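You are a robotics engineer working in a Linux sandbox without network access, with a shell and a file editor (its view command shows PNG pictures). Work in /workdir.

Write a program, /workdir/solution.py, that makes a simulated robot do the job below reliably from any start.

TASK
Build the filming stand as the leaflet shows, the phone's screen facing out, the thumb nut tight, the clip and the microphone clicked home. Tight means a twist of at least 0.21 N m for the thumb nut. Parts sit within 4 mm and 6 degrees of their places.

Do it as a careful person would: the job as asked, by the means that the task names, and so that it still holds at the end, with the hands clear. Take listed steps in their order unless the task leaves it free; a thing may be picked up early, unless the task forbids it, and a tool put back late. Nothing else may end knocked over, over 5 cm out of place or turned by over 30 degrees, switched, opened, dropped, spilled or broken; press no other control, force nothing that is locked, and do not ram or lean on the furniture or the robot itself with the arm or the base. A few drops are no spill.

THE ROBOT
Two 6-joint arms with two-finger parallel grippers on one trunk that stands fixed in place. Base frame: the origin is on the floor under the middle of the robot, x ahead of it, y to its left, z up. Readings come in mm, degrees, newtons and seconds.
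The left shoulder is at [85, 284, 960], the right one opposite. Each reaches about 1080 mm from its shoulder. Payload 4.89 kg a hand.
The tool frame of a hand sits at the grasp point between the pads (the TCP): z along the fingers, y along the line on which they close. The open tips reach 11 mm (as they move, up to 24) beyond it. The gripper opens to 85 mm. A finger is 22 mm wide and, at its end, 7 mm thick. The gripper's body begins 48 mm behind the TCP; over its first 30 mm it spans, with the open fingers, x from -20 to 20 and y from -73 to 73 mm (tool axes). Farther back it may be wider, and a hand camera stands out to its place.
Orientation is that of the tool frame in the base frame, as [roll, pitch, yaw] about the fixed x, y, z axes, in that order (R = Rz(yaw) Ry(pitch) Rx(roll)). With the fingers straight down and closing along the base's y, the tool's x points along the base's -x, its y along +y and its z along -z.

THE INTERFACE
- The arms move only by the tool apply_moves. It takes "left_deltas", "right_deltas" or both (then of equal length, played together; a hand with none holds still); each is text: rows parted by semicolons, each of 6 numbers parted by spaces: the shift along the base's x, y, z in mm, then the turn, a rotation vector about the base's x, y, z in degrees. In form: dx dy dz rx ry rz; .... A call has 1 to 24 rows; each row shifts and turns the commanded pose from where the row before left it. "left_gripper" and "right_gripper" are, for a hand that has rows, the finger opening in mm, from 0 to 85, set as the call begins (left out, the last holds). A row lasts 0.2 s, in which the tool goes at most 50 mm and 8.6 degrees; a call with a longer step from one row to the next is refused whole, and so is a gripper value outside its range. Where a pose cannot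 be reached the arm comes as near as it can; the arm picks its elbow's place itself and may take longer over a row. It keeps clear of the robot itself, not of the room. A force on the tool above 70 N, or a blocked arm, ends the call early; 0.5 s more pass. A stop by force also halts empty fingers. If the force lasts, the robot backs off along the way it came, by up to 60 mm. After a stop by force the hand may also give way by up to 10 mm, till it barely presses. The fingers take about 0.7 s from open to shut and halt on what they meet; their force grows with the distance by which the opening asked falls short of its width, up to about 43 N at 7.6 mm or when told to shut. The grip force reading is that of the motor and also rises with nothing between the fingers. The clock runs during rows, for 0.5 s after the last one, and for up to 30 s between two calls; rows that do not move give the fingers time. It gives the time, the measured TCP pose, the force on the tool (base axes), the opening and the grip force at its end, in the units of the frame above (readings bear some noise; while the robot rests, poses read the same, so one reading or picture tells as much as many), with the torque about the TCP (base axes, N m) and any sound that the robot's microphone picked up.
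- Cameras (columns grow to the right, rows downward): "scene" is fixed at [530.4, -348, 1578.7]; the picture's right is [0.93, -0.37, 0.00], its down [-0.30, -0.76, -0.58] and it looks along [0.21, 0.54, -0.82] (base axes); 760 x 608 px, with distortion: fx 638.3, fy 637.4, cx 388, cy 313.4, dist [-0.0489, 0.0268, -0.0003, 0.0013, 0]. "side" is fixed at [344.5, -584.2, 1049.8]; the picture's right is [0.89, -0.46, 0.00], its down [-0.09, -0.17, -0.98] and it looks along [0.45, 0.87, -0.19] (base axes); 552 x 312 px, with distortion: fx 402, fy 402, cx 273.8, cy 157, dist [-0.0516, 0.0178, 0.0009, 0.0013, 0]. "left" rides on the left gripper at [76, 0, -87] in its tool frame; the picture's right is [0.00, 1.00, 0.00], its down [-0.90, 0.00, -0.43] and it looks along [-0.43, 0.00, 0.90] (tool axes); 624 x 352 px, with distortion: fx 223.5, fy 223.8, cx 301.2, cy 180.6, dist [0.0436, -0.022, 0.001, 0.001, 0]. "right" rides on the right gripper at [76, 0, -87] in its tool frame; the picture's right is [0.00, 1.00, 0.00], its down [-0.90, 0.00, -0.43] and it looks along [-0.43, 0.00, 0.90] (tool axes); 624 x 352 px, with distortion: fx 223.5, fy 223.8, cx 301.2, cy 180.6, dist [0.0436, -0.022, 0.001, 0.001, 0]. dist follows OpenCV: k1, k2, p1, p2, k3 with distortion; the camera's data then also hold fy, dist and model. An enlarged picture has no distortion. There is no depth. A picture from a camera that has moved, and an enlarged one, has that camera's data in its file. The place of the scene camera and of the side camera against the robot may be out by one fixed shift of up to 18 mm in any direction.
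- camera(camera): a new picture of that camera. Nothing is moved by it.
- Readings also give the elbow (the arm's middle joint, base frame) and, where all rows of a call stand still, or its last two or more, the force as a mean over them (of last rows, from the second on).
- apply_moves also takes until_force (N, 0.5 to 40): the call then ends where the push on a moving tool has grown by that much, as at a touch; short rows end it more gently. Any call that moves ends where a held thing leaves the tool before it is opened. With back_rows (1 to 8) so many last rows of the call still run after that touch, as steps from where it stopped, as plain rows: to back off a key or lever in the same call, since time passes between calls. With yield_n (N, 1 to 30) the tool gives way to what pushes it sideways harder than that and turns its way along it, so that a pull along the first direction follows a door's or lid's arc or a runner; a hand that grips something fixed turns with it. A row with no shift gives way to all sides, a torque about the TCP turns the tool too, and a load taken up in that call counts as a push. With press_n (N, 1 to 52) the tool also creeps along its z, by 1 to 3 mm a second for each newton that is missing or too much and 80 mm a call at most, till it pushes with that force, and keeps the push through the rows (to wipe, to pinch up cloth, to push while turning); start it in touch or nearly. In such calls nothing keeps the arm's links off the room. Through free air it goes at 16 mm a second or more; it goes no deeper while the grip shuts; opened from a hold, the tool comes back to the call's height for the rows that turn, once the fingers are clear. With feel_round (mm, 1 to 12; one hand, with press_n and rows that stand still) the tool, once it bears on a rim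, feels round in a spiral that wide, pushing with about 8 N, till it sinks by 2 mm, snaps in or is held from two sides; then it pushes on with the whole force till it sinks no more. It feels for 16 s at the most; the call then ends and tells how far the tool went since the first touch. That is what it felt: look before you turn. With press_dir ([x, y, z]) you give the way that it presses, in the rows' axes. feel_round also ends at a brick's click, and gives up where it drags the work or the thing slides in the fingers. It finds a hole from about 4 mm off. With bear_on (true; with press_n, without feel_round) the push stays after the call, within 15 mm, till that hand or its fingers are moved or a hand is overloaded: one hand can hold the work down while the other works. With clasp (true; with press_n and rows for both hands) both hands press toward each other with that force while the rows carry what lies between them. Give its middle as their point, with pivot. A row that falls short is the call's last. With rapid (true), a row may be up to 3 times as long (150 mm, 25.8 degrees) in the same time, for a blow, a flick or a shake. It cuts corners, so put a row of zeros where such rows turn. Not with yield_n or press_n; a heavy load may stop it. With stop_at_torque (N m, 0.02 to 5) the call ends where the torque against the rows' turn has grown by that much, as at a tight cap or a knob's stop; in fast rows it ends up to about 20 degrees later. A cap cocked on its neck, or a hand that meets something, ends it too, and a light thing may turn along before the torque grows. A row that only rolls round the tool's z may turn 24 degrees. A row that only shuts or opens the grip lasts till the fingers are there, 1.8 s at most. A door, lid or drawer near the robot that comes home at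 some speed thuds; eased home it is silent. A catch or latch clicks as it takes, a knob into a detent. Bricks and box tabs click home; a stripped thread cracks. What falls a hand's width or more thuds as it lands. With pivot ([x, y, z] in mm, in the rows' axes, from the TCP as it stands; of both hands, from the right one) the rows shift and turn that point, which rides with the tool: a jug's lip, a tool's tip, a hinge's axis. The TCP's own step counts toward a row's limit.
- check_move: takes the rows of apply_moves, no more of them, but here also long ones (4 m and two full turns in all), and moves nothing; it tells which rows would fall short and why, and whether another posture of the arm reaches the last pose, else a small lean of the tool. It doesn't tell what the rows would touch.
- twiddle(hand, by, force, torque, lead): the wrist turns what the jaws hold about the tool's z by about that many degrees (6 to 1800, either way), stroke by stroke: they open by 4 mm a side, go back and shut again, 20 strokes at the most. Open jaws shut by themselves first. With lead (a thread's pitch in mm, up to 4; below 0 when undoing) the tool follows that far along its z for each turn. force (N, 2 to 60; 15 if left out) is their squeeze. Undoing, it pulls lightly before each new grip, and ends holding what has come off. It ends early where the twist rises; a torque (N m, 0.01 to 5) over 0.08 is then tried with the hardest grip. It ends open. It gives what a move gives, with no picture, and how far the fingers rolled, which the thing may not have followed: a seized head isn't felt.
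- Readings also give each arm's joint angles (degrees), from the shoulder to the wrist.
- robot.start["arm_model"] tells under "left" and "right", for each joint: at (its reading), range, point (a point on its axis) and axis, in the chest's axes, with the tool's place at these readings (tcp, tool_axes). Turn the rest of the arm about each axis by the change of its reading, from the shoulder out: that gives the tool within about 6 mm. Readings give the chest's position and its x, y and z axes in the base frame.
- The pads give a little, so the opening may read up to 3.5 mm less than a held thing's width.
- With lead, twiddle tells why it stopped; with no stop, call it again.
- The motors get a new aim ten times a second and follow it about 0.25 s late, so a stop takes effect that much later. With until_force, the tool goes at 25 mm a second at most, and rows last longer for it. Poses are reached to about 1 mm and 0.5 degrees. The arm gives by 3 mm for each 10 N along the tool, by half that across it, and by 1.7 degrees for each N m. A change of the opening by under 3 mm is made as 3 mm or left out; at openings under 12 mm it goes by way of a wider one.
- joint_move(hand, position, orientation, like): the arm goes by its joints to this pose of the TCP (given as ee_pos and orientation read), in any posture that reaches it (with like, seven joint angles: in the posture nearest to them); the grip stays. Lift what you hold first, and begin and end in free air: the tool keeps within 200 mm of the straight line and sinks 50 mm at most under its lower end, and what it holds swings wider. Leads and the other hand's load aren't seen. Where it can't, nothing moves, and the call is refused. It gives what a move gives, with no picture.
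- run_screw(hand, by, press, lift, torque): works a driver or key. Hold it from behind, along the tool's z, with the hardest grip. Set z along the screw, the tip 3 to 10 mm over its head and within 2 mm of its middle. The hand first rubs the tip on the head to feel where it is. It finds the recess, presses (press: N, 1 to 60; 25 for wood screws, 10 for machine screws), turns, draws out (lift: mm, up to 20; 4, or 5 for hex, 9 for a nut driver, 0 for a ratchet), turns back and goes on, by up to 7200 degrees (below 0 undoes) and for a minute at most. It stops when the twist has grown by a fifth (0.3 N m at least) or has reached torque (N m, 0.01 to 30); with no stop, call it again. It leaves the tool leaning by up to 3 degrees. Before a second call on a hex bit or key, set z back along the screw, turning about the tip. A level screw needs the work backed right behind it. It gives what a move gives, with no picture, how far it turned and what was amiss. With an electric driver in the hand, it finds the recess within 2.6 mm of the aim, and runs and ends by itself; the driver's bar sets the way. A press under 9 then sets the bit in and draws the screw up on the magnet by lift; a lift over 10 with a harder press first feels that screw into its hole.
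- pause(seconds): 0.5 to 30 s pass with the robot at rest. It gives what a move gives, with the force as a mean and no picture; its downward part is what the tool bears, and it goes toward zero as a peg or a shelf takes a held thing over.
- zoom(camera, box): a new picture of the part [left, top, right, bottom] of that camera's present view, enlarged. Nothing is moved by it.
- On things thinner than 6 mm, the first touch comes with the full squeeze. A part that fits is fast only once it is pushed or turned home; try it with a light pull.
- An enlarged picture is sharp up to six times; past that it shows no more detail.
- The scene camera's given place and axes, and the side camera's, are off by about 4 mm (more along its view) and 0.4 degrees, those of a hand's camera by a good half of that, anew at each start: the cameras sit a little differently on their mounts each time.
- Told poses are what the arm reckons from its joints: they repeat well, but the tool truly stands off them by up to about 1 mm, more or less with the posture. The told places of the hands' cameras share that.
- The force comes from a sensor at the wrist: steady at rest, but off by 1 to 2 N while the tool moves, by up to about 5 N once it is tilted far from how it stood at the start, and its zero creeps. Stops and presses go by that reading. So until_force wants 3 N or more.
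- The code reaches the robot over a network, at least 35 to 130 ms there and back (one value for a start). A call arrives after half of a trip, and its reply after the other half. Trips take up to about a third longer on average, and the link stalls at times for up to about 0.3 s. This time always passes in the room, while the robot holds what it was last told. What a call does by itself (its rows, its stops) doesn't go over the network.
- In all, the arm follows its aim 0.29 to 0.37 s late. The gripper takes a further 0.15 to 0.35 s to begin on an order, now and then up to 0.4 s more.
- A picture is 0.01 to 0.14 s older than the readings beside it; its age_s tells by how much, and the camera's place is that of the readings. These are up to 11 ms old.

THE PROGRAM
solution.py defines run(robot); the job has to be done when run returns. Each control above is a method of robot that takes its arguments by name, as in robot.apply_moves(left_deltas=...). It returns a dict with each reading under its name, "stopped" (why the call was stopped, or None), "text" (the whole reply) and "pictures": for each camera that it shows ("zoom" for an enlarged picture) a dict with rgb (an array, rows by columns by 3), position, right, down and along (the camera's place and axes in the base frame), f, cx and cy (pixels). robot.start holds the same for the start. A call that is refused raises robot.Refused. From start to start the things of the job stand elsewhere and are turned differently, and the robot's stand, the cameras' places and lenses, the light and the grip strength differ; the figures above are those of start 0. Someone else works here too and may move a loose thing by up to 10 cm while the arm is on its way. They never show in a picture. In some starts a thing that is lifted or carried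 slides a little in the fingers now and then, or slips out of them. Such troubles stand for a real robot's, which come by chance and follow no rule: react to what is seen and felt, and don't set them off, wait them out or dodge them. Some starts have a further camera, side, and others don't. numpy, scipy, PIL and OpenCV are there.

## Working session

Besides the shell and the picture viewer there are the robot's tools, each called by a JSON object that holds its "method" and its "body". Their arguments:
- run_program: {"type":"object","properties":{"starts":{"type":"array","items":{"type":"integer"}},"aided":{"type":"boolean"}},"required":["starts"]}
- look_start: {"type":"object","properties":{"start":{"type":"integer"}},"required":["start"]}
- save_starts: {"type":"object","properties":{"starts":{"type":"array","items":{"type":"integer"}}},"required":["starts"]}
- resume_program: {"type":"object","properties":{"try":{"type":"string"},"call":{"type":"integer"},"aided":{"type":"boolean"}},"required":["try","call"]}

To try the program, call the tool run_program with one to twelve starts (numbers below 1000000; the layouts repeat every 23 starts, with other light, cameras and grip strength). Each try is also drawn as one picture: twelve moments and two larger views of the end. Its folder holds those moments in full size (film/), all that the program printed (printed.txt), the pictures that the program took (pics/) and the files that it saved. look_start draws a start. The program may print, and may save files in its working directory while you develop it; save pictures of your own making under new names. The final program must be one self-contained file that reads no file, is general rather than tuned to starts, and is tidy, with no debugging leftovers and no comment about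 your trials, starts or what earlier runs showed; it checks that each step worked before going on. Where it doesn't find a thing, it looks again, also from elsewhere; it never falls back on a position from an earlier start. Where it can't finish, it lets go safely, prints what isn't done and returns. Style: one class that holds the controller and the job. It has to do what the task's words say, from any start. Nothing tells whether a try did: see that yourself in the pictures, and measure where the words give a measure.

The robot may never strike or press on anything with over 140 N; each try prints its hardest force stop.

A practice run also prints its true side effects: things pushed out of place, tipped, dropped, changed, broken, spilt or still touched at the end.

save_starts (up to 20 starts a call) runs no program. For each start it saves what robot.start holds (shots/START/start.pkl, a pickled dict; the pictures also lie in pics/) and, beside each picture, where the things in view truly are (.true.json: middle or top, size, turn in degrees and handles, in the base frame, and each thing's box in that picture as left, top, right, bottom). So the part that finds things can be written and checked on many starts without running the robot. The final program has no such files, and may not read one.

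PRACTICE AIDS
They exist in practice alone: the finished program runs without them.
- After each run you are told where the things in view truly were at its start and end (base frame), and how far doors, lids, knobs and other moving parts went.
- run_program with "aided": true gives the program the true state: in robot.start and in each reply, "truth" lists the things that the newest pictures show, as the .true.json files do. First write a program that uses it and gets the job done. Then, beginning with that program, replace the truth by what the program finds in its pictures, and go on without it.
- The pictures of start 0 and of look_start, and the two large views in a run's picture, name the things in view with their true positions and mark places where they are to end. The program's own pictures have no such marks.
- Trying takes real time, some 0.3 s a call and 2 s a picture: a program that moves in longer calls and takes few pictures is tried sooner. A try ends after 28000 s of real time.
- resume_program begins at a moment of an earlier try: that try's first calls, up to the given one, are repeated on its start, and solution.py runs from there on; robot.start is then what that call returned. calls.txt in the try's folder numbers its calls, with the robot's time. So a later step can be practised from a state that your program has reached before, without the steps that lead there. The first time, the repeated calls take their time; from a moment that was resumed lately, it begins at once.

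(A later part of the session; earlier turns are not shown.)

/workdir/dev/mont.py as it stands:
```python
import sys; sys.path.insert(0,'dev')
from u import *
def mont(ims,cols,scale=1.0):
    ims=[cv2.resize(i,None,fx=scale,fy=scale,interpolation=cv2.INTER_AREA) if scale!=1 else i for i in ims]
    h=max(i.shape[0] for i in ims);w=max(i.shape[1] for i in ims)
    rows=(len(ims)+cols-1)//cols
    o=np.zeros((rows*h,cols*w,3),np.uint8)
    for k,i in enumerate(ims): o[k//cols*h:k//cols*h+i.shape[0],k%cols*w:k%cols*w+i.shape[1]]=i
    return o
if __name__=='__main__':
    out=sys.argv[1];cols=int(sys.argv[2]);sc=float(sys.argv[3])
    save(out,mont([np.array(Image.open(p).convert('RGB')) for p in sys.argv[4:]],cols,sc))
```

```bash
cd /workdir; ls; wc -l src/*.py; cat src/f_find.py
```

```text
dev
pics
runs
shots
solution.py
src
start0
    83 src/a_head.py
   165 src/b_shape.py
    65 src/c_parts.py
   198 src/d_fit.py
    90 src/e_arm.py
   407 src/f_find.py
   146 src/g_plan.py
   257 src/h_grip.py
   954 src/z_job.py
  2365 total


# ---------------------------------------------------------------- finding things

TABLE_HEIGHT = 740.0
# The least share of a model's edges that a picture has to bear out.
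SUPPORTED = 0.35
# Ranges of hue, saturation and brightness, the table's colour counting as white.
PALE, DARK = ((-140, 220), (0, 0.25), (0.45, 9)), ((-140, 220), (0, 0.25), (0, 0.72))
COLOURS = {
    'base': DARK, 'cradle': DARK, 'mic': DARK, 'pole': PALE, 'leaflet': PALE,
    'light': ((-140, 220), (0, 0.7), (0.2, 9)),
    'bar': ((-140, -50), (0.04, 0.25), (0.3, 9)), 'bank': ((-35, 26), (0.15, 0.8), (0.3, 9)),
    'nut': ((12, 36), (0.6, 9), (0, 9)), 'clip': ((61, 110), (0.24, 9), (0, 9)),
    'foam': ((-75, -35), (0.3, 9), (0, 9)), 'battery': ((135, 190), (0.25, 9), (0, 0.85)),
    'filter': ((38, 62), (0.55, 9), (0, 9)), 'rest': ((42, 72), (0.15, 0.85), (0, 9)),
    'phone': [((-140, 220), (0, 0.35), (0, 0.58)), ((-140, -90), (0.2, 0.8), (0, 9))]}
# Points inside each thing at which its colour is looked for; the first one leads the search.
CORES = {
    'base': [(0, 0, 9), (60, 40, 9), (-60, 40, 9), (60, -40, 9), (-60, -40, 9)],
    'bank': [(0, 0, 30), (32, 0, 30), (-32, 0, 30)], 'pole': [(0, 0, 60), (0, 0, 20), (0, 0, 105)],
    'bar': [(0, 0, 6), (50, 25, 6), (-50, 25, 6), (95, 25, 6), (-95, 25, 6)],
    'nut': [(0, 0, 9), (10, 0, 12), (-10, 0, 12), (0, 10, 12), (0, -10, 12)],
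    'cradle': [(0, 0, 15), (0, 9.5, 55), (0, 9.5, 90), (50, 0, 20), (-50, 0, 20)],
    'phone': [(0, 0, 35), (45, 0, 45), (-45, 0, 25)], 'clip': [(0, -3, 7), (8, -8, 7), (-8, -8, 7)],
    'light': [(0, 0, 20), (0, -8, 62)], 'battery': [(0, 0, 25), (0, 0, 12), (0, 0, 45)],
    'filter': [(0, 0, 40), (22, 0, 50), (-22, 0, 50)], 'mic': [(0, 0, 35), (0, 0, 7), (0, 0, 50)],
    'foam': [(0, 0, 22), (0, 0, 36)], 'leaflet': [(0, 0, 130), (100, 0, 280), (190, 0, 280)],
    'rest': [(0, 0, 14), (45, 29, 14), (-45, 29, 14), (45, -30, 14), (-45, -30, 14)]}
# The turn about z after which a thing looks the same; 0 for round things.
PERIODS = {name: 360 for name in CORES} | {'nut': 0, 'mic': 0, 'foam': 0} | dict.fromkeys(
    ('bank', 'pole', 'battery', 'filter'), 180)


def grid(xs, ys, z=0.0):
    return np.stack(np.broadcast_arrays(xs[None, :], ys[:, None], z), -1)


def patch(middle):
    """Points on the table top round a spot."""
    return grid(np.linspace(-130, 130, 5) + middle[0], np.linspace(-130, 130, 5) + middle[1], TABLE_HEIGHT).reshape(-1, 3)


def find_table(views, cell=6.0):
    """Pose and contrast of the table top: the rectangle that is brighter than all around it."""
    axis = np.arange(-2100, 2100, cell)
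    points = grid(axis, axis, TABLE_HEIGHT)
    slopes = np.zeros((len(axis), len(axis), 2), np.float32)
    for view in views:
        light = np.log(tone_at(view, project(view, points)[0]).min(2) + 20)
        seen = cv2.erode(in_sight(view, points).astype(np.uint8), np.ones((7, 7)))
        slope = np.stack(np.gradient(cv2.GaussianBlur(light, (0, 0), 1.5))[::-1], -1)
        slopes += seen[..., None] * slope / (np.linalg.norm(slope, axis=-1, keepdims=True) + 0.05)
    length, depth = (SHAPES['table'].corners.max(0)[:2] / cell).round().astype(int)
    middle, best = len(axis) / 2, (0.0, None)
    for angle in np.arange(-180, 0, 1.0):
        warp = cv2.getRotationMatrix2D((middle, middle), angle, 1)
        turned = cv2.warpAffine(slopes, warp, slopes.shape[:2]) @ warp[:, :2].T.astype(np.float32)
        ends = cv2.boxFilter(turned[..., 0], -1, (1, 2 * depth), normalize=False)
        sides = cv2.boxFilter(turned[..., 1], -1, (2 * length, 1), normalize=False)
        score = (np.roll(ends, length, 1) - np.roll(ends, -length, 1)
                 + np.roll(sides, depth, 0) - np.roll(sides, -depth, 0))
        row, column = np.unravel_index(score.argmax(), score.shape)
        if score.max() > best[0]:
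            best = score.max(), turn('z', angle) @ shift(axis[column], axis[row], TABLE_HEIGHT)
    return best[1], best[0] / (4 * (length + depth))


def table_white(view, table):
    """The colour of the table top in a view."""
    points = place(table, grid(np.arange(-650, 650, 20), np.arange(-340, 340, 20))).reshape(-1, 3)
    points = points[in_sight(view, points)]
    return np.median(tone_at(view, project(view, points)[0]), axis=0) if len(points) > 200 else None


def colour_at(view, pixels):
    """Hue, saturation and brightness against the table's colour."""
    red, green, blue = np.moveaxis(tone_at(view, pixels) / view.white + 0.08, -1, 0)
    mean, x, y = (red + green + blue) / 3, red - green, (red + green) / 2 - blue
    return np.stack([(np.degrees(np.arctan2(y, x)) + 140) % 360 - 140, np.hypot(x, y) / mean, mean - 0.08], -1)


def has_colour(name, view, pixels):
    colour, ranges = colour_at(view, pixels)[..., None, :], np.reshape(COLOURS[name], (-1, 3, 2))
    return ((colour >= ranges[..., 0]) & (colour <= ranges[..., 1])).all(-1).any(-1)


def edge_field(tone):
    """Per pixel, the strength (0 to 255) of the edge through it and twice the angle of its normal."""
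    xx, xy, yy, level = np.zeros((4, *tone.shape[:2]), np.float32)
    for channel in cv2.split(tone):
        dx, dy = (cv2.Sobel(channel, cv2.CV_32F, i, 1 - i, scale=1 / 800) for i in (1, 0))
        xx += dx * dx
        xy += dx * dy
        yy += dy * dy
        level += channel
    contrast = np.sqrt((xx + yy) / 3) / (level / 300 + 25)
    strength = contrast ** 2 / (contrast ** 2 + (0.012 + 2 * np.median(contrast[::2, ::2])) ** 2)
    strength *= 255 * (contrast / (cv2.dilate(contrast, np.ones((3, 3))) + 1e-9)) ** 2
    return strength, np.arctan2(2 * xy, xx - yy)


def edge_map(view, scale, tolerance):
    """Strength of the edges of eight directions near each pixel, and the map's pixels per picture pixel.

    scale: the picture's pixels per millimetre; tolerance: how near (mm) an edge has to be.
    """
    shrink = min(1.0, 0.7 ** np.round(np.log(scale * tolerance / 2.5) / -np.log(0.7)))
    size = 2 * int(np.clip(round(scale * shrink * tolerance), 1, 4)) + 1
    if (shrink, size) not in view.maps:
        strength, angle = edge_field(cv2.resize(view.tone, None, fx=shrink, fy=shrink, interpolation=cv2.INTER_AREA))
        disc = cv2.getStructuringElement(cv2.MORPH_ELLIPSE, (size, size))
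        layers = (strength * np.cos(angle - np.float32(i * np.pi / 4)).clip(0) ** 2 for i in range(8))
        layers = [cv2.resize(cv2.dilate(layer.astype(np.uint8), disc), None, fx=0.5, fy=0.5) for layer in layers]
        view.maps = dict(list(view.maps.items())[-3:])
        view.maps[shrink, size] = cv2.merge([cv2.addWeighted(layers[i], 1, layers[i - 4], -0.35, 0) for i in range(8)])
    return view.maps[shrink, size], shrink / 2


def edge_templates(shape, eyes, count=48):
    """For each eye (in the shape's frame): rows of (point, tangent) spread over the edges in sight."""
    rays = unit(eyes - shape.middle)
    keys = (np.round(np.degrees(np.arccos(rays[:, 2])) / 15) * 100
            + np.round(np.degrees(np.arctan2(rays[:, 1], rays[:, 0])) / 15) % 24).astype(int)
    keys, index = np.unique(keys, return_inverse=True)
    for key in set(keys) - set(shape.templates):
        ray = (turn('z', 15 * (key % 100) + 0.5) @ turn('y', 15 * (key // 100) + 0.5))[:3, 2]
        rows = visible(shape, shape.middle + 500 * ray)
        length = np.cumsum(shape.weight[rows] * np.linalg.norm(np.cross(shape.tangent[rows], ray), axis=1))
        rows = rows[np.searchsorted(length, (np.arange(count) + 0.5) / count * length[-1])]
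        shape.templates[key] = np.c_[shape.point[rows], shape.tangent[rows]].astype(np.float32)
    return np.array([shape.templates[key] for key in keys])[index]


def open_depth(view, name):
    """Per pixel, the depth up to which neither the robot nor another known thing is in the way."""
    depths, (right, down, along, height) = view.cover.astype(np.float32), view.camera[2]
    for other, pose in without(view.things, name).items():
        for solid, _ in SHAPES[other].bodies:
            corners = place(pose, solid.corners)
            pixels, depth = project(view, corners)
            low, high = (limit.clip(0, view.size).astype(int) for limit in (pixels.min(0), pixels.max(0) + 2))
            if depth.min() > 20 and (high > low).all():
                part = depths[low[1]:high[1], low[0]:high[0]]
                mask = cv2.fillConvexPoly(np.zeros(part.shape, np.uint8), contour(pixels - low), 1) > 0
                x, y = ((np.arange(low[i], high[i]) - view.centre[i]) / view.f for i in (0, 1))
                above = (corners[:, 2].max() + 3 - height) / np.minimum(right * x + down * y[:, None] + along, -0.05)
                before = max(depth.min() - 15, 0.6 * depth.max())
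                np.minimum(part, np.clip(above, before, max(before, depth.max())), out=part, where=mask)
    depths[[0, -1]] = depths[:, [0, -1]] = 0
    return depths


def view_evidence(name, poses, view, depths, tolerance):
    """For each pose: how well a view bears it out (0 to 1), and how much that view counts."""
    in_camera = (inverse(view.camera) @ poses).astype(np.float32)
    rows = edge_templates(SHAPES[name], inverse(in_camera)[:, :3, 3])
    back = in_camera[:, :3, :3].swapaxes(1, 2)
    points, tangents = rows[..., :3] @ back + in_camera[:, None, :3, 3], rows[..., 3:] @ back
    depth = np.maximum(points[..., 2], 1)
    flat = points[..., :2] / depth[..., None]
    along = tangents[..., :2] - flat * tangents[..., 2:]
    direction = (np.arctan2(along[..., 1], along[..., 0]) * (8 / np.pi) + 12.5).astype(int) % 8
    pixels = (view.centre + view.f * flat).astype(np.float32)
    seen = depth < sample(depths, pixels)
    if not seen.any():
        return np.zeros(len(poses)), np.zeros(len(poses))
    scale = view.f / np.median(depth[seen][::7])
    layers, shrink = edge_map(view, scale, tolerance)
    column, row = (((pixels[..., i] + 0.5) * shrink).clip(0, layers.shape[1 - i] - 1).astype(int) for i in (0, 1))
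    edges = (layers[row, column, direction] * seen).sum(1) / (255 * seen.sum(1).clip(1))
    pixels, depth = project(view, place(poses, CORES[name]))
    shown = depth < sample(depths, pixels)
    colour = ((has_colour(name, view, pixels) & shown).sum(1) + 0.25) / (shown.sum(1) + 0.5)
    return edges * (0.3 + 0.7 * np.minimum(1.4 * colour, 1)), seen.mean(1) ** 2 * min(scale, 2.0)


def evidence(name, poses, views, tolerance=1.5, keep=None):
    """How well the views bear out each pose of a thing, and how much of it they show.

    With keep, poses that fall behind are dropped view by view, down to that many.
    """
    total, weight, alive = np.zeros(len(poses)), np.zeros(len(poses)), np.arange(len(poses))
    for view in views:
        depths = open_depth(view, name)
        for part in np.array_split(alive, len(alive) // 2000 + 1):
            score, share = view_evidence(name, poses[part], view, depths, tolerance)
            total[part] += score * share
            weight[part] += share
        if keep and len(alive) > keep:
            outlook, judged = total[alive] / (weight[alive] + 0.01), weight[alive] > 0.3
            if judged.any():
                alive = alive[~judged | (outlook >= min(np.quantile(outlook[judged], 0.6), 0.35))]
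    scores = np.zeros(len(poses))
    scores[alive] = total[alive] / (weight[alive] + 0.15)
    return scores, weight


def resting_poses(name):
    """The ways in which a part can lie on z = 0; the way it is mounted comes first if it can stand so."""
    shape, period = SHAPES[name], PERIODS[name]
    corners = shape.corners - np.average(shape.boxes[:, :3], axis=0, weights=shape.boxes[:, 3:6].prod(1))
    downs, poses = [], []
    for down in sorted(convex(corners).planes[:, :3], key=lambda normal: normal[2]):
        if period == 0:
            down = np.array([np.hypot(*down[:2]), 0, down[2]])
        axis = unit(np.cross(down, (0, 0, -1)) + (0, 1e-9, 0))
        pose = from_twist(np.r_[0, 0, 0, axis * np.degrees(np.arccos(np.clip(-down[2], -1, 1)))])
        around = np.arange(90, 450, 30 if period else 180)
        tipped = turn('z', around) @ turn('x', 5) @ turn('z', -around) @ pose
        stable = place(tipped, corners)[..., 2].min(1).max() < place(pose, corners)[:, 2].min()
        twins = (down, down * [-1, -1, 1]) if period == 180 else (down,)
        if stable and all(twin @ other < 0.96 for twin in twins for other in downs):
            downs.append(down)
            poses.append(shift(z=-place(pose, shape.corners)[:, 2].min()) @ pose)
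    return poses


RESTING = {name: resting_poses(name) for name in CORES if name != 'leaflet'}


def table_poses(name, resting, spots, views, cell):
    """Poses of a thing at those spots (x, y) where the views show its colour and some edges."""
    core = place(resting, CORES[name][0])
    points = np.c_[spots, np.full(len(spots), TABLE_HEIGHT + core[2])]
    votes, weight = np.zeros(len(spots)), np.zeros(len(spots))
    for view in views:
        pixels, depth = project(view, points)
        seen = depth < sample(open_depth(view, name), pixels)
        if seen.any():
            scale = view.f / np.median(depth[seen])
            nearby = pixels[:, None] + 4 * scale * np.array([(0, 0), (1, 0), (-1, 0), (0, 1), (0, -1)])
            layers, shrink = edge_map(view, scale, cell)
            busy = cv2.dilate(layers.max(2), np.ones((int(24 * scale * shrink) + 1,) * 2)) > 110
            votes += seen * has_colour(name, view, nearby).any(1) * (0.5 + 0.5 * sample(busy, pixels * shrink))
            weight += seen
    share = votes / (weight + 0.1)
    best = np.argsort(-share)[:8000]
    best = best[share[best] > 0.55]
    upright = lean(resting) < 1 or lean(resting) > 179
    period = PERIODS[name] if upright else 360
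    radius = np.linalg.norm(place(resting, SHAPES[name].corners)[:, :2] - core[:2], axis=1).max()
    yaws = np.arange(0, max(period, 1), min(np.degrees(1.4 * cell / radius), 15))
    turned = turn('z', yaws) @ shift(*-core) @ resting
    return np.matmul(shift(*points[best].T[:, :, None]), turned, dtype=np.float32).reshape(-1, 4, 4)


LEVEL = np.array([4, 4, 0.1, 0.05, 0.05, 6])
TIPPED = np.array([4, 4, 1, 1.5, 1.5, 6])
PROPPED = np.array([4, 4, 4, 5, 5, 6])
SLOTTED = np.array([3, 3, 0.2, 2, 0.05, 1.5])
# The parts that stand in the rest, and how far from its middle their slots are.
SLOTS = {'phone': -20.0, 'filter': 19.5}
# Where (x, z) the phone's back has its lenses and the battery's faces have their print.
MARKS = {'phone': (np.linspace(-64, -26, 14), np.linspace(43, 61, 7)),
         'battery': (np.linspace(-13, 13, 27), np.linspace(38, 46, 9))}
# How things are laid out, if not simply upright on the table.
AS_LAID_OUT = {'leaflet': [shift(z=3) @ turn('x', -29.5)], 'mic': RESTING['mic'][:2], 'phone': [], 'filter': []}
# Shaky ways to stand in which a part may be left by a fall.
ON_EDGE = {'phone': [np.eye(4)]}


def slotted(name, pose):
    return name in SLOTS and abs(pose[2, 1]) < 0.35


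def play(name, pose):
    """How far a loose thing may be off a pose found for it."""
    if slotted(name, pose):
        return SLOTTED
    return TIPPED if lean(pose) > 1 else LEVEL


def front_runners(name, poses, views, cell, count):
    """Those of some rough poses that the views bear out best, no two of them alike."""
    corners = SHAPES[name].corners
    scores = evidence(name, poses, views, 0.8 * cell, keep=12000)[0]
    order = np.argsort(-scores)[:50 * count]
    order = order[scores[order] >= 0.75 * scores.max()]
    marks = place(poses[order], corners[spread_out(corners, 6)])
    chosen, free = [], np.ones(len(order), bool)
    while free.any() and len(chosen) < count:
        chosen.append(free.argmax())
        free &= np.linalg.norm(marks - marks[chosen[-1]], axis=-1).max(1) > 2.2 * cell
    return poses[order[chosen]].astype(float)


def best_pose(name, poses, views, spread, cell, mounts=None, pivot=None):
    """The pose near one of some rough ones that the views bear out best, and its score."""
    if not len(poses):
        return None, 0.0
    found = [guess(name, pose, spread, views, pivot) for pose in front_runners(name, poses, views, cell, 6)]
    for item in found:
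        fit([item], mounts, reach=cell)
    poses = np.array([item.pose for item in found])
    scores, shown = evidence(name, poses, views, 0.5 * cell)
    scores += np.array([item.support for item in found]) * shown / (shown + 0.2)
    return poses[scores.argmax()], scores.max() / 2


def propped_pose(name, poses, views, mounts=None):
    """Like best_pose, for a thing that may lean on others: it is shaken into place in ever smaller steps."""
    shape, chance = SHAPES[name], np.random.default_rng(0)
    middle, corners = shift(*shape.middle), shape.corners[spread_out(shape.corners, 24)]
    angles = np.degrees(1 / np.hypot(np.roll(shape.half, 1), np.roll(shape.half, 2)))
    for step in (7, 6, 5, 4, 3, 2.5, 2) if len(poses) else ():
        best = front_runners(name, poses, views, step / 2 + 2, 16)
        shakes = from_twist(step * chance.normal(0, 1, (4000 // len(best), 6)) * np.r_[0.6, 0.6, 0.6, angles])
        poses = np.vstack([best, (best[:, None] @ middle @ shakes @ inverse(middle)).reshape(-1, 4, 4)])
        poses = shift(z=(TABLE_HEIGHT - place(poses, corners)[..., 2].min(1)).clip(0)) @ poses
    return best_pose(name, poses, views, PROPPED, 3.0, mounts)


def likeliest(name, expected, others, spread, views, pivot, mounts, shape=None):
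    """A guess at an expected pose, unless the views plainly speak for one near some others."""
    kept, rival = (guess(name, pose, spread, views, pivot, shape)
                   for pose in (expected, best_pose(name, others, views, spread, 3.0, mounts, pivot)[0]))
    for item in kept, rival:
        fit([item], mounts, reach=3)
    plain = rival.support > kept.support + 0.04 + 6 / (kept.seen + 10)
    return guess(name, rival.pose if plain else expected, spread, views, pivot, shape)


def refuted(item):
    """Whether the views show enough of a guess's place to tell that the thing isn't there."""
    return item.seen > 40 and item.support < SUPPORTED


def slot_poses(name, rest, alongs, acrosses, tips, on_end):
    """Poses of a flat part that stands in the rest; the phone may also stand on end."""
    rolls = (0, 90, -90) if on_end and name == 'phone' else (0,)
    along, across, tipped, facing, roll = np.array(list(product(alongs, acrosses, tips, (0, 180), rolls)), float).T
    middle, half = SHAPES[name].middle, SHAPES[name].half
    return (rest @ shift(along, across, 6) @ turn('x', tipped) @ turn('z', facing)
            @ shift(z=np.where(roll, half[0], half[2])) @ turn('y', roll) @ shift(*-middle))


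def flipped(name, pose, axis, angle=180):
    """A pose turned about an axis through the part's middle."""
    middle = shift(*SHAPES[name].middle)
    return pose @ middle @ turn(axis, angle) @ inverse(middle)


def face_colours(name, pose, view, xs, zs):
    """How squarely a view faces a part's front (below 0: its back), and the colours of a grid on that face."""
    eye = view.camera[:3, 3]
    facing = -unit(place(inverse(pose), eye) - SHAPES[name].middle)[1]
    points = place(pose, grid(xs, zs, -SHAPES[name].half[1] * np.sign(facing)).reshape(-1, 3)[:, [0, 2, 1]])
    seen = in_sight(view, points) & unblocked(points, eye, without(view.things, name))
    if abs(facing) < 0.35 or seen.mean() < 0.3:
        return 0.0, np.ones((1, 3))
    return facing * seen.mean(), tone_at(view, project(view, points[seen])[0]) / view.white


def screen_votes(pose, view):
    """From 1, where a view plainly shows the phone's screen to be in front, to -1 for its blue back."""
    facing, colours = face_colours('phone', pose, view, np.linspace(-66, 66, 12), np.linspace(30, 63, 5))
    return facing * np.clip(1 - np.percentile(colours[:, 2] - colours[:, 0], 80) / 0.03, -1, 1)


def top_votes(name, pose, view):
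    """From 1, where a view plainly shows a part's mark at the end where it belongs, to -1 for the other end."""
    (facing, here), (other, there) = (face_colours(name, end, view, *MARKS[name])
                                      for end in (pose, flipped(name, pose, 'y')))
    if name == 'phone' and facing > 0:
        return 0.0
    here, there = (np.ptp(np.percentile(np.log(colours[:, 0] + 0.05), (10, 90))) for colours in (here, there))
    return min(abs(facing), abs(other)) * np.clip((here - there) / 0.25, -1, 1)


def camera_shift(view, names):
    """The sideways shift of a view's camera that lays some known things onto their images."""
    steps = np.arange(-27.0, 28, 1.5)
    shifts = shift(*grid(steps, steps).reshape(-1, 3).T)
    total = 0
    for name in names:
        poses = view.camera @ inverse(shifts) @ inverse(view.camera) @ view.things[name]
        total += evidence(name, poses, [view], 2.5)[0] * np.linalg.norm(SHAPES[name].half) ** 0.5
    return shifts[np.argmax(total)]


def find_clutter(views, table, cell=10.0):
    """Boxes (table frame) around whatever else stands on the table: what all views show as not bare."""
    heights = np.arange(8, 150, 12.0)
    local = np.stack([grid(np.arange(-650, 651, cell), np.arange(-340, 341, cell), z) for z in heights])
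    points = place(table, local.reshape(-1, 3))
    taken, bare = np.zeros(len(points)), np.zeros(len(points))
    for view in views:
        pixels, depth = project(view, points)
        eye = place(inverse(table), view.camera[:3, 3])
        behind = eye + (local - eye) * eye[2] / (eye[2] - local[..., 2:])
        on_table = (np.abs(behind[..., :2]) < SHAPES['table'].half[:2] - 15).all(-1).ravel()
        seen = on_table & (sample(open_depth(view, None), pixels) > depth + 300)
        _, saturation, brightness = colour_at(view, pixels).T
        plain = (saturation < 0.17) & (brightness > 0.5)
        taken += seen & ~plain
        bare += seen & plain
    filled = ((taken >= 2) & (bare <= 0.2 * taken)).reshape(local.shape[:3])
    tops = (filled * (heights[:, None, None] + 12)).max(0) * filled[:4].any(0)
    count, labels = cv2.connectedComponents((tops > 0).astype(np.uint8))
    clutter = []
    for label in range(1, count):
        middles, half = local[0][labels == label], tops[labels == label] / 2
        if filled[:, labels == label].sum() >= 25:
            sizes = np.full((len(half), 2), cell)
            clutter.append(obstacle(np.c_[middles[:, :2], half, sizes, half, sizes[:, 0]]))
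    return clutter
```

```bash
cd /workdir; cat dev/t41.py; cat dev/t40.py; cat dev/vis.py
```

```text
from t40 import *
cell=6.0
def maps(views):
    axis = np.arange(-1500, 1500, cell)
    points = grid(axis+600, axis-300, TABLE_HEIGHT);out=[]
    for view in views:
        light = np.log(tone_at(view, project(view, points)[0]).min(2) + 20)
        seen = cv2.erode(in_sight(view, points).astype(np.uint8), np.ones((7, 7)))
        slope = np.stack(np.gradient(cv2.GaussianBlur(light, (0, 0), 1.5))[::-1], -1)
        out.append((seen.astype(np.float32),seen[...,None]*slope,light))
    return axis,out
def score(axis,M,angle,soft,miss,dil,region):
    length, depth = (SHAPES['table'].corners.max(0)[:2] / cell).round().astype(int);middle=len(axis)/2;total=0
    for k,(seen,slope,light) in enumerate(M):
        warp = cv2.getRotationMatrix2D((middle, middle), angle, 1)
        s=slope/(np.linalg.norm(slope,axis=-1,keepdims=True)+soft)
        t = cv2.warpAffine(s, warp, s.shape[:2]) @ warp[:, :2].T.astype(np.float32);w=cv2.warpAffine(seen,warp,s.shape[:2])*miss
        f=lambda a,k:cv2.boxFilter(a,-1,k,normalize=False,borderType=cv2.BORDER_CONSTANT)
        e,d=(1,2*depth),(2*length,1)
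        sc=np.roll(f(t[...,0]-w,e),length,1)+np.roll(f(-t[...,0]-w,e),-length,1)+np.roll(f(t[...,1]-w,d),depth,0)+np.roll(f(-t[...,1]-w,d),-depth,0)
        if region:
            ref=np.percentile(light[seen>0],80);r=np.clip((light-ref+0.25)/0.12,-1,1).astype(np.float32)*seen
            sc=sc+region*f(cv2.warpAffine(r,warp,s.shape[:2]),(2*length,2*depth))/(2*depth)
        if k==0 and dil: sc=0.8*cv2.dilate(sc,np.ones((dil,dil)))+0.2*sc
        total=total+sc
    return total,warp
P=[(0.05,0,0,0),(0.05,0,11,0),(0.05,0.25,11,0),(0.025,0.25,11,0),(0.025,0.4,11,0),(0.025,0.25,11,0.7),(0.025,0.4,11,1.5)]
if __name__=='__main__':
  R=[]
  for c in list(cases())[int(sys.argv[1])::2]:
    V,T=load(c);axis,M=maps(V);row=[]
    for p in P:
        sc,warp=score(axis,M,heading(T),*p);u=warp@np.r_[(T[:2,3]-(600,-300)-axis[0])/cell,1]
        y,x=np.mgrid[:len(axis),:len(axis)];near=np.hypot(x-u[0],y-u[1])*cell<70
        i=np.unravel_index(np.where(near,sc,-1e9).argmax(),sc.shape)
        row.append((sc[near].max()-sc[~near].max(),(i[1]-u[0])*cell,(i[0]-u[1])*cell))
    R.append(row)
    if min(r[0] for r in row[2:])<15: print(c,np.array(row)[:,0].round(),flush=True)
  R=np.array(R);print('min',R[...,0].min(0).round(),'p10',np.percentile(R[...,0],10,axis=0).round(),'err',np.abs(R[...,1:]).max(0).round().tolist())
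# test set for find_table
from vis import *
TRUE={l:(960,-42,-90) for l in range(23)}
TRUE.update({2:(573,-776,-135),7:(573,-776,-135),10:(573,-776,-135),9:(715,-634,-135),3:(1010,-92,-90),14:(1010,-92,-90),8:(1010,-42,-90),11:(1010,-42,-90),15:(1010,-42,-90),16:(960,-92,-90)})
def shot_views(s):
    st=pickle.load(open(f'/workdir/shots/{s}/start.pkl','rb'));b=StandBuilder(SimpleNamespace(start=st));V=[]
    for src in ('scene',*HANDS):
        p=st['pictures'][src];K=np.array([[p['f'],0,p['cx']],[0,p.get('fy',p['f']),p['cy']],[0,0,1]]);K2=np.array([[1.9*p['f'],0,1.9*p['cx']],[0,1.9*p['f'],1.9*p['cy']],[0,0,1]])
        m=cv2.initUndistortRectifyMap(K,np.array(p['dist']),None,K2,tuple((1.9*np.array(p['rgb'].shape[1::-1])).astype(int)),cv2.CV_32FC1)
        rgb=cv2.remap(p['rgb'],*m,cv2.INTER_CUBIC,borderMode=cv2.BORDER_REPLICATE)
        v=make_view(src,dict(rgb=rgb,f=K2[0,0],cx=K2[0,2],cy=K2[1,2]),b.camera(src),*b.robot_balls(),{});v.rgb=rgb;V.append(v)
    return V
def cases():
    for r in sorted(glob.glob('/workdir/runs/02[2-9]*/survey.pkl')): yield r[14:].split('/')[0]
    for s in sorted(os.listdir('/workdir/shots'),key=int): yield s
def load(c):
    if 'start' in c: V=[fat(v) for v in pickle.load(open(f'/workdir/runs/{c}/survey.pkl','rb'))['views'][:3]];s=int(c.split('start')[1])
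    else: V=shot_views(c);s=int(c)
    for v in V: v.things={}
    x,y,a=TRUE[s%23];return V,shift(x,y,740)@turn('z',a)
import os
if __name__=='__main__':
    ims=[]
    for c in sys.argv[1:]:
        V,T=load(c);P=place(T,grid(np.arange(-1300,1000,5.),np.arange(700,-700,-5.)).reshape(-1,3)).reshape(280,460,3)
        for v in V:
            im=(sample(v.rgb,project(v,P)[0])*in_sight(v,P)[...,None]).astype(np.uint8);cv2.rectangle(im,(126,69),(394,211),(0,255,0),1);ims.append(im)
    cv2.imwrite('o.png',pack(ims,1400)[...,::-1])
import sys; sys.path.insert(0,'/workdir/dev')
import glob, pickle, time, numpy as np, cv2
from u import save, truth, SHORT
from mont import mont
np.set_printoptions(precision=2,suppress=True,linewidth=170)
for _f in sorted(glob.glob('/workdir/src/[a-z]_*.py')):
    exec(compile(open(_f).read(),_f,'exec'))
KEEP=True
def told(z): return frame(np.c_[z['right'],z['down'],z['along']],z['position'])
def toolof(z,h=None):
    h=h or z['cam'];r=z['read']
    return frame(Rotation.from_euler('xyz',r[h+'_orientation'],degrees=True).as_matrix(),r[h+'_ee_pos'])
def tpose(t,n=None):
    if n=='mic' and t['tilt']>45: return shift(*t['centre'])@turn('z',t['yaw'])@turn('y',95)@shift(0,0,-42)
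    return shift(*t['centre'][:2],t['foot_top_z'][0])@turn('z',t['yaw'])
def draw(view,name,pose,up=1,im=None,col=(0,255,0),gain=1.0,crop=False,err=np.eye(4)):
    shape=SHAPES[name];pose=view.camera@inverse(view.camera@err)@pose
    if im is None: im=cv2.resize((255*(view.rgb/255.)**gain).astype(np.uint8),None,fx=up,fy=up,interpolation=cv2.INTER_CUBIC)
    i=visible(shape,place(inverse(pose),view.camera[:3,3]))
    P=place(pose,shape.point[i]);keep=unblocked(P,view.camera[:3,3],without(view.things,name))&in_sight(view,P)
    uv=(project(view,P[keep])[0]+0.5)*up-0.5
    for u in uv.clip(-1e4,1e4): cv2.circle(im,tuple((u*16).astype(int)),11,col,-1,cv2.LINE_AA,4)
    if crop and len(uv):
        a=(uv.min(0)-15).clip(0).astype(int);b=(uv.max(0)+15).astype(int);im=im[a[1]:b[1],a[0]:b[0]]
    return im
def pack(ims,W=1900):
    rows=[[]];w=0
    for i in ims:
        if w+i.shape[1]>W and rows[-1]: rows.append([]);w=0
        rows[-1].append(i);w+=i.shape[1]
    H=sum(max(i.shape[0] for i in r) for r in rows);o=np.zeros((H,max(sum(i.shape[1] for i in r) for r in rows),3),np.uint8);y=0
    for r in rows:
        x=0
        for i in r: o[y:y+i.shape[0],x:x+i.shape[1]]=i;x+=i.shape[1]
        y+=max(i.shape[0] for i in r)
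    return o
def slim(v): return dict(source=v.source,rgb=v.rgb,camera=v.camera,f=v.f,centre=v.centre,cover=v.cover.clip(0,6e4).astype(np.uint16),things=v.things)
def fat(d):
    if 'png' in d: d['rgb']=cv2.imdecode(d['png'],1)
    v=make_view(d['source'],dict(rgb=d['rgb'],f=d['f'],cx=d['centre'][0],cy=d['centre'][1]),d['camera'],np.zeros((0,3)),np.zeros(0),d['things']);v.cover=d['cover'];v.rgb=d['rgb'] if KEEP else None;return v
def survey_data(s):
    d=pickle.load(open(sorted(glob.glob(f'/workdir/runs/*_start{s}/survey.pkl'))[-1],'rb'))
    for v in d['views']:
        c=v['cover'];c[:22]=0;c[-12:]=0;c[:,:14]=0;c[:,-32:]=0
    return [fat(v) for v in d['views']],d['table'],d['truth']
def load_state(path):
    b=StandBuilder.__new__(StandBuilder);b.__dict__.update(pickle.load(open(glob.glob('/workdir/runs/'+path)[0],'rb')));return b
def load_fit(path):
    d=pickle.load(open(path,'rb'));V=[fat(v) for v in d['views']]
    for v,w in zip(V,d['views']): v.white=w['white']
    d['views']=V;return d
def guesses_of(d): return [guess(g['name'],g['pose'],g['spread'],[d['views'][i] for i in g['views']],g['pivot']) for g in d['guesses']]
def survey(run):
    d=pickle.load(open(glob.glob(f'/workdir/runs/{run}/survey.pkl')[0],'rb'));s=int(run.split('start')[1])
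    b=StandBuilder.__new__(StandBuilder);b.mount_errors=dict.fromkeys(AS_TOLD,np.eye(4));b.whites=dict.fromkeys(AS_TOLD,np.array([180.0,169,150]));b.things={};b.table=d['table'];b.mounted=[];b.clutter=UNSURVEYED
    return b,[fat(v) for v in d['views']],d['truth']
```

```bash
cd /workdir; cat src/a_head.py src/e_arm.py src/g_plan.py
```

```text
"""Builds the filming stand of the leaflet with a two-armed robot.

Parts are found by fitting edge models to camera pictures. Every grasp and path is
planned against a model of the room, and every step is measured before the next one.
Units are millimetres, degrees and newtons; poses are 4x4 matrices.
"""
from itertools import islice, product
from types import SimpleNamespace

import cv2
import numpy as np
from scipy.spatial import ConvexHull
from scipy.spatial.transform import Rotation


# ---------------------------------------------------------------- rigid motions

def turn(axis, degrees):
    """Pose (or stack of poses) that turns about the x, y or z axis."""
    i, j = {'x': (1, 2), 'y': (2, 0), 'z': (0, 1)}[axis]
    c, s = np.cos(np.radians(degrees)), np.sin(np.radians(degrees))
    pose = np.tile(np.eye(4), np.shape(degrees) + (1, 1))
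    pose[..., i, i], pose[..., i, j], pose[..., j, i], pose[..., j, j] = c, -s, s, c
    return pose


def shift(x=0.0, y=0.0, z=0.0):
    origin = np.stack(np.broadcast_arrays(x, y, z), -1)
    return frame(np.eye(3), origin)


def frame(rotation, origin):
    pose = np.tile(np.eye(4), np.shape(origin)[:-1] + (1, 1))
    pose[..., :3, :3], pose[..., :3, 3] = rotation, origin
    return pose


def inverse(pose):
    back = pose[..., :3, :3].swapaxes(-1, -2)
    return frame(back, -(back @ pose[..., :3, 3:])[..., 0])


def place(pose, points):
    """Points moved by a pose, or by each of a stack of poses."""
    origin = pose[:3, 3] if pose.ndim == 2 else pose[..., None, :3, 3]
    return np.asarray(points, float) @ pose[..., :3, :3].swapaxes(-1, -2) + origin


def from_twist(twist):
    """Pose (or stack of poses) from a shift and a rotation vector."""
    return frame(Rotation.from_rotvec(twist[..., 3:], degrees=True).as_matrix(), twist[..., :3])


def to_twist(pose):
    return np.r_[pose[:3, 3], Rotation.from_matrix(pose[:3, :3]).as_rotvec(degrees=True)]


def rigid(pose):
    """A pose rid of rounding errors."""
    return from_twist(to_twist(pose))


def pose_step(start, end):
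    """Shift and turn, along and about the robot's axes, from one pose to another."""
    return to_twist(frame(end[:3, :3] @ start[:3, :3].T, end[:3, 3] - start[:3, 3]))


def apply_step(pose, step):
    return frame(from_twist(step)[:3, :3] @ pose[:3, :3], pose[:3, 3] + step[:3])


def heading(pose):
    return np.degrees(np.arctan2(pose[..., 1, 0], pose[..., 0, 0]))


def lean(pose):
    """Angle between a pose's z axis and the vertical."""
    return np.degrees(np.arccos(np.clip(pose[..., 2, 2], -1, 1)))


def unit(vectors):
    return vectors / (np.linalg.norm(vectors, axis=-1, keepdims=True) + 1e-12)



# ---------------------------------------------------------------- the arms
# The right arm is described; the left one is its mirror image.

HANDS = ('left', 'right')
OTHER = {'left': 'right', 'right': 'left'}
SIDE = {'left': np.diag([1.0, -1, 1, 1]), 'right': np.eye(4)}
ARM_FOOT = np.array([60.0, -420, 960])
JOINT_RANGE = np.array([[-150, -60, 10, -55, 22, -168], [150, 100, 157, 262, 158, 168]])
FLANGE = frame([[-1, 0, 0], [0, 0, 1], [0, 1, 0]], (0, 0, 0))
DOWN = turn('y', 180)
HAND_CAMERA = shift(76, 0, -87) @ turn('y', -25.5) @ turn('z', 90)


def link_frames(joints):
    """Frames of the right arm's upper arm, forearm, two wrist links and tool."""
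    q = np.moveaxis(np.asarray(joints, float), -1, 0)
    upper = shift(*ARM_FOOT) @ turn('z', q[0]) @ turn('y', q[1])
    fore = upper @ shift(z=425) @ turn('y', q[2])
    wrist = fore @ shift(0, 134, 392) @ turn('y', -q[3])
    neck = wrist @ shift(100) @ turn('x', -q[4]) @ FLANGE
    return upper, fore, wrist, neck, neck @ turn('z', q[5]) @ shift(z=242)


def tool_pose(hand, joints):
    return SIDE[hand] @ link_frames(joints)[-1] @ SIDE[hand]


def joints_for(hand, poses):
    """Joint angles of the elbow-up posture; NaN where a pose is out of the arm's range."""
    poses = SIDE[hand] @ poses @ SIDE[hand]
    wrist = poses[..., :3, 3] - 242 * poses[..., :3, 2] - ARM_FOOT
    radius = np.hypot(wrist[..., 0], wrist[..., 1])
    pan = np.degrees(np.arctan2(wrist[..., 1], wrist[..., 0]) - np.arcsin(134 / radius.clip(135)))
    local = turn('z', -pan) @ poses
    yaw = np.degrees(np.arccos(local[..., 1, 2].clip(-1, 1)))
    pitch = np.degrees(np.arctan2(-local[..., 0, 2], -local[..., 2, 2]))
    roll = heading(inverse(turn('y', pitch) @ turn('x', -yaw) @ FLANGE) @ local)
    out = np.sqrt((radius ** 2 - 134 ** 2).clip(0)) - 100 * np.cos(np.radians(pitch))
    up = wrist[..., 2] + 100 * np.sin(np.radians(pitch))
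    bend = np.arccos(((out ** 2 + up ** 2 - 425 ** 2 - 392 ** 2) / (2 * 425 * 392)).clip(-1, 1))
    lift = np.degrees(np.arctan2(out, up) - np.arctan2(392 * np.sin(bend), 425 + 392 * np.cos(bend)))
    joints = np.stack([pan, lift, np.degrees(bend), lift + np.degrees(bend) - pitch, yaw, roll], -1)
    valid = ((joints > JOINT_RANGE[0]) & (joints < JOINT_RANGE[1])).all(-1) & (radius > 200)
    return np.where(valid[..., None], joints, np.nan)


def beads(start, end, radius, count):
    """Rows of (x, y, z, radius): balls along a line."""
    return np.c_[np.linspace(start, end, count), np.full(count, radius)]


LINK_BALLS = (
    np.vstack([beads((0, 0, 0), (0, 160, 0), 66, 3), beads((0, 138, 70), (0, 138, 360), 52, 6),
               beads((0, 160, 425), (0, -5, 425), 66, 4)]),
    np.vstack([beads((0, 7, 70), (0, 7, 340), 46, 6), beads((0, -24, 392), (0, 70, 392), 45, 4)]),
    beads((-28, 0, 0), (50, 0, 0), 45, 3),
    beads((0, 0, -26), (0, 0, 130), 42, 7))


def tip_reach(width):
    """How far the fingertips reach beyond the tool's origin at an opening."""
    return 24.2 - 57.3 + np.sqrt(57.3 ** 2 - (width / 2 - 5.5) ** 2)


def hand_balls(width):
    """Balls that fill the fingers, their links and the camera, in the tool's frame."""
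    y, tip = width / 2, tip_reach(width)
    knuckle = (55 + 7 * width / 85, -63 - 24 * width / 85)
    finger = [beads((-7.6, y + 3.5, tip - 3.5), (7.6, y + 3.5, tip - 3.5), 3.5, 4),
              beads((-6, y + 10, tip - 10), (6, y + 10, tip - 10), 4, 3)]
    for x in (-1, 1):
        finger += [beads((7.6 * x, y + 3.5, tip - 11), (7.6 * x, y + 3.5, tip - 34), 3.5, 4),
                   beads((4 * x, y + 7.5, tip - 19), (4 * x, y + 7.5, tip - 31), 7, 2),
                   beads((6 * x, y + 15, tip - 46), (6 * x, y + 25, tip - 50), 8, 2),
                   beads((4 * x, y + 27, tip - 60), (4 * x, *knuckle), 9, 3),
                   beads((12 * x, y + 7.7, tip - 44), (12 * x, 13, -77), 7.5, 5)]
    finger = np.vstack(finger)
    return np.vstack([finger, finger * [1, -1, 1, 1], beads((0, -24, -76), (0, 24, -76), 21, 2),
                      beads((0, -10, -64), (0, 10, -64), 17, 2), beads((14, -13, -57), (14, 13, -57), 7, 3),
                      beads((-42, -7, -95), (-42, 7, -95), 20, 2),
                      [[52, 0, -110, 12], [80, 0, -96, 24]]])


def arm_balls(hand, joints, tool_balls):
    """Centres (per posture) and radii of the balls of a whole arm, the tool's coming last."""
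    groups = (*LINK_BALLS, tool_balls * [1, SIDE[hand][1, 1], 1, 1])
    centres = [place(link, balls[:, :3]) for link, balls in zip(link_frames(joints), groups)]
    return np.concatenate(centres, -2) * np.diag(SIDE[hand])[:3], np.vstack(groups)[:, 3]


# ---------------------------------------------------------------- keeping clear

def fixtures(*limits):
    return [obstacle(rounded_box(wall(*box))[None]) for box in limits]


TRUNK = fixtures(((-110, 210), (-550, 550), (0, 800)), ((-70, 130), (-80, 80), (800, 1900)))
# In the table's frame: its top, the walls behind and beside it, and room for door fittings.
ROOM = fixtures(((-700, 700), (-370, 400), (-700, 0)), ((-2000, 2000), (360, 900), (-700, 2000)),
                ((-1300, -686), (-2500, 900), (-700, 2000)), ((-1300, -620), (-2500, -480), (100, 420)))
UNSURVEYED = fixtures(((-700, 700), (-355, 400), (0, 150)), ((-700, 700), (-60, 400), (0, 280)))
LINK_MARGIN, SHOULDER_MARGIN = 12.0, 50.0
LINK_COUNT = sum(map(len, LINK_BALLS))


def arm_gap(hand, joints, tool_balls, things):
    """Least gap, per posture, between an arm and the things or its own upper links."""
    centres, radii = arm_balls(hand, joints, tool_balls)
    upper, outer = len(LINK_BALLS[0]) + len(LINK_BALLS[1]) - 4, np.r_[LINK_COUNT - 2, LINK_COUNT - 1, -1]
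    own = (np.linalg.norm(centres[..., outer, None, :] - centres[..., None, :upper, :], axis=-1)
           - radii[outer, None] - radii[:upper] - SHOULDER_MARGIN * (np.arange(upper) < 3)).min((-1, -2))
    return np.minimum.reduce([
        own, clearance(centres[..., :LINK_COUNT, :], radii[:LINK_COUNT] + LINK_MARGIN, things),
        clearance(centres[..., LINK_COUNT:, :], radii[LINK_COUNT:], things)])


def arm_obstacle(hand, joints, margin=15.0):
    """An arm in one or more postures as a thing to keep clear of."""
    coarse = np.array([[0, -42, -25, 38], [0, 42, -25, 38], [0, -35, -70, 38], [0, 35, -70, 38], [75, 0, -96, 32]])
    centres, radii = arm_balls(hand, np.atleast_2d(joints), coarse)
    radii = np.tile(radii + margin, len(centres))[:, None]
    return obstacle(np.c_[centres.reshape(-1, 3), np.tile(radii, 4)]), np.eye(4)


def strain(joints):
    """Cost of postures near the ends of the arm's range."""
    slack = np.minimum((joints - JOINT_RANGE[0]) / [20, 20, 25, 20, 30, 30],
                       (JOINT_RANGE[1] - joints) / [20, 20, 6, 20, 30, 30])
    return np.nan_to_num(((1 - slack).clip(0) ** 2 + 3 * (1 - 2.5 * slack).clip(0) ** 2).sum(-1), nan=np.inf)


def stretch(joints):
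    """Cost of postures that leave too little reach to make up for a part that sits askew in the fingers."""
    spare = 212 * (np.cos(np.radians(JOINT_RANGE[0, 2])) - np.cos(np.radians(joints[..., 2])))
    return np.nan_to_num(10 * (1 - spare / 32).clip(0) ** 2)


def subdivide(hand, postures, step=12.0):
    """Postures along straight lines in joint space, the tool moving about a step (mm) between them."""
    path = [postures[0]]
    for start, end in zip(postures, postures[1:]):
        tools = tool_pose(hand, np.linspace(start, end, 6))
        length = np.linalg.norm(np.diff(tools[:, :3, 3], axis=0), axis=1).sum()
        path += list(np.linspace(start, end, int((length + 3 * np.abs(end - start).max()) / step) + 2)[1:])


def raised(hand, joints, tool_balls, height, inward):
    """The posture with the tool lifted till all of it is over a height, and drawn toward the arm."""
    tool = tool_pose(hand, joints)
    rise = max(0.0, height - (place(tool, tool_balls[:, :3])[:, 2] - tool_balls[:, 3]).min())
    way = unit(place(SIDE[hand], ARM_FOOT)[:2] - tool[:2, 3])
    pulls = np.arange(inward, inward + 300, 15.0)
    postures = joints_for(hand, shift(*(pulls * way[:, None]), rise) @ tool)
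    postures = postures[~np.isnan(postures[:, 0])]
    return postures[0] if len(postures) else joints


def plan_path(hand, start, goal, tool_balls, things, height, margin=15.0):
    """Postures that lead from start to goal clear of the things, travelling over a height; or None."""
    ends = arm_gap(hand, np.array([start, goal]), tool_balls, things)

    def free(postures, to_goal=True, from_start=True):
        path = subdivide(hand, postures)
        steps = np.arange(len(path))
        needed = np.full(len(path), margin)
        if from_start:
            needed = np.minimum(needed, ends[0] - 1 + 0.5 * steps)
        if to_goal:
            needed = np.minimum(needed, ends[1] - 1 + 0.5 * steps[::-1])
        return (arm_gap(hand, path, tool_balls, things) >= needed).all()

    if np.linalg.norm(np.diff(tool_pose(hand, np.array([start, goal]))[:, :3, 3], axis=0)) < 120 and free([start, goal]):
        return subdivide(hand, [start, goal])
    lifts = list(product((0, 70, 140, 230), (0, 100, 220)))
    leaving = [raised(hand, start, tool_balls, height + more, inward) for more, inward in lifts]
    coming = [raised(hand, goal, tool_balls, height + more, inward) for more, inward in lifts]
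    for first, last in zip(leaving, coming):
        if free([start, first, last, goal]):
            return subdivide(hand, [start, first, last, goal])
    leaving = [via for via in leaving if free([start, via], to_goal=False)] + [start]
    coming = [via for via in coming if free([via, goal], from_start=False)] + [goal]
    chance = np.random.default_rng(0)
    for attempt in range(250):
        first, last = leaving[chance.integers(len(leaving))], coming[chance.integers(len(coming))]
        middle = first + chance.random(6) * (last - first) + chance.normal(0, attempt / 10, 6)
        route = [start, first, middle.clip(JOINT_RANGE[0] + 1, JOINT_RANGE[1] - 1), last, goal]
        if arm_gap(hand, route[2], tool_balls, things) >= margin and free(route):
            return subdivide(hand, route)
    return None


def thin_out(poses):
    """Leaves so many of a dense list of poses that each step fits into a row; starts and ends gently."""
    steps = np.array([pose_step(start, end) for start, end in zip(poses, poses[1:])])
    rows = np.maximum(np.linalg.norm(steps[:, :3], axis=1) / 36, np.linalg.norm(steps[:, 3:], axis=1) / 7.5)
    done = np.cumsum(rows)
    rows *= 1 + np.exp(-done) + np.exp(done - done[-1])
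    done = np.r_[0, np.cumsum(rows + 1e-6)]
    places = np.interp(np.linspace(0, done[-1], int(done[-1]) + 2)[1:], done, np.arange(len(done)))
    index = places.astype(int).clip(None, len(steps) - 1)
    return [apply_step(poses[i], steps[i] * (at - i)) for i, at in zip(index, places)]


def past_balls(points, eye, centres, radii):
    """Which points no ball hides from the eye."""
    outside = np.linalg.norm(centres - eye, axis=1) > radii
    centres, radii = centres[outside], radii[outside]
    rays, lengths = unit(points - eye), np.linalg.norm(points - eye, axis=1)
    along = (rays @ (centres - eye).T).clip(0, lengths[:, None])
    return (np.linalg.norm(eye + along[..., None] * rays[:, None] - centres, axis=-1) > radii).all(1)


def viewpoints(hand, target, distances, elevations):
    """Postures in which the hand's camera looks at a point, and the camera's poses."""
    far, high, around, roll = np.array(
        list(product(distances, elevations, range(0, 360, 15), (0, 45, -45, 90, -90, 180))), float).T
    cameras = (shift(*target) @ turn('z', around) @ turn('x', -90 - high) @ shift(z=-far)
               @ turn('z', roll) @ turn('x', -8))
    joints = joints_for(hand, cameras @ inverse(HAND_CAMERA))
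    valid = ~np.isnan(joints[:, 0])
    return joints[valid], cameras[valid]


def both_sides(eyes, target):
    """Some eyes and those opposite them, from where a target shows much the same outline."""
    return [target + (eye - target) * [side, side, 1] for eye in eyes for side in (1, -1)]


def parking_postures(hand):
    """Postures with the tool hanging down beside or before the shoulder."""
    x, y, z = np.array(list(product((200, 300, 400, 500), (-150, -300, -450, -600, -750), (1050, 1170, 1290))), float).T
    joints = joints_for(hand, SIDE[hand] @ shift(x, y, z) @ DOWN @ SIDE[hand])
    return joints[~np.isnan(joints[:, 0])]
```

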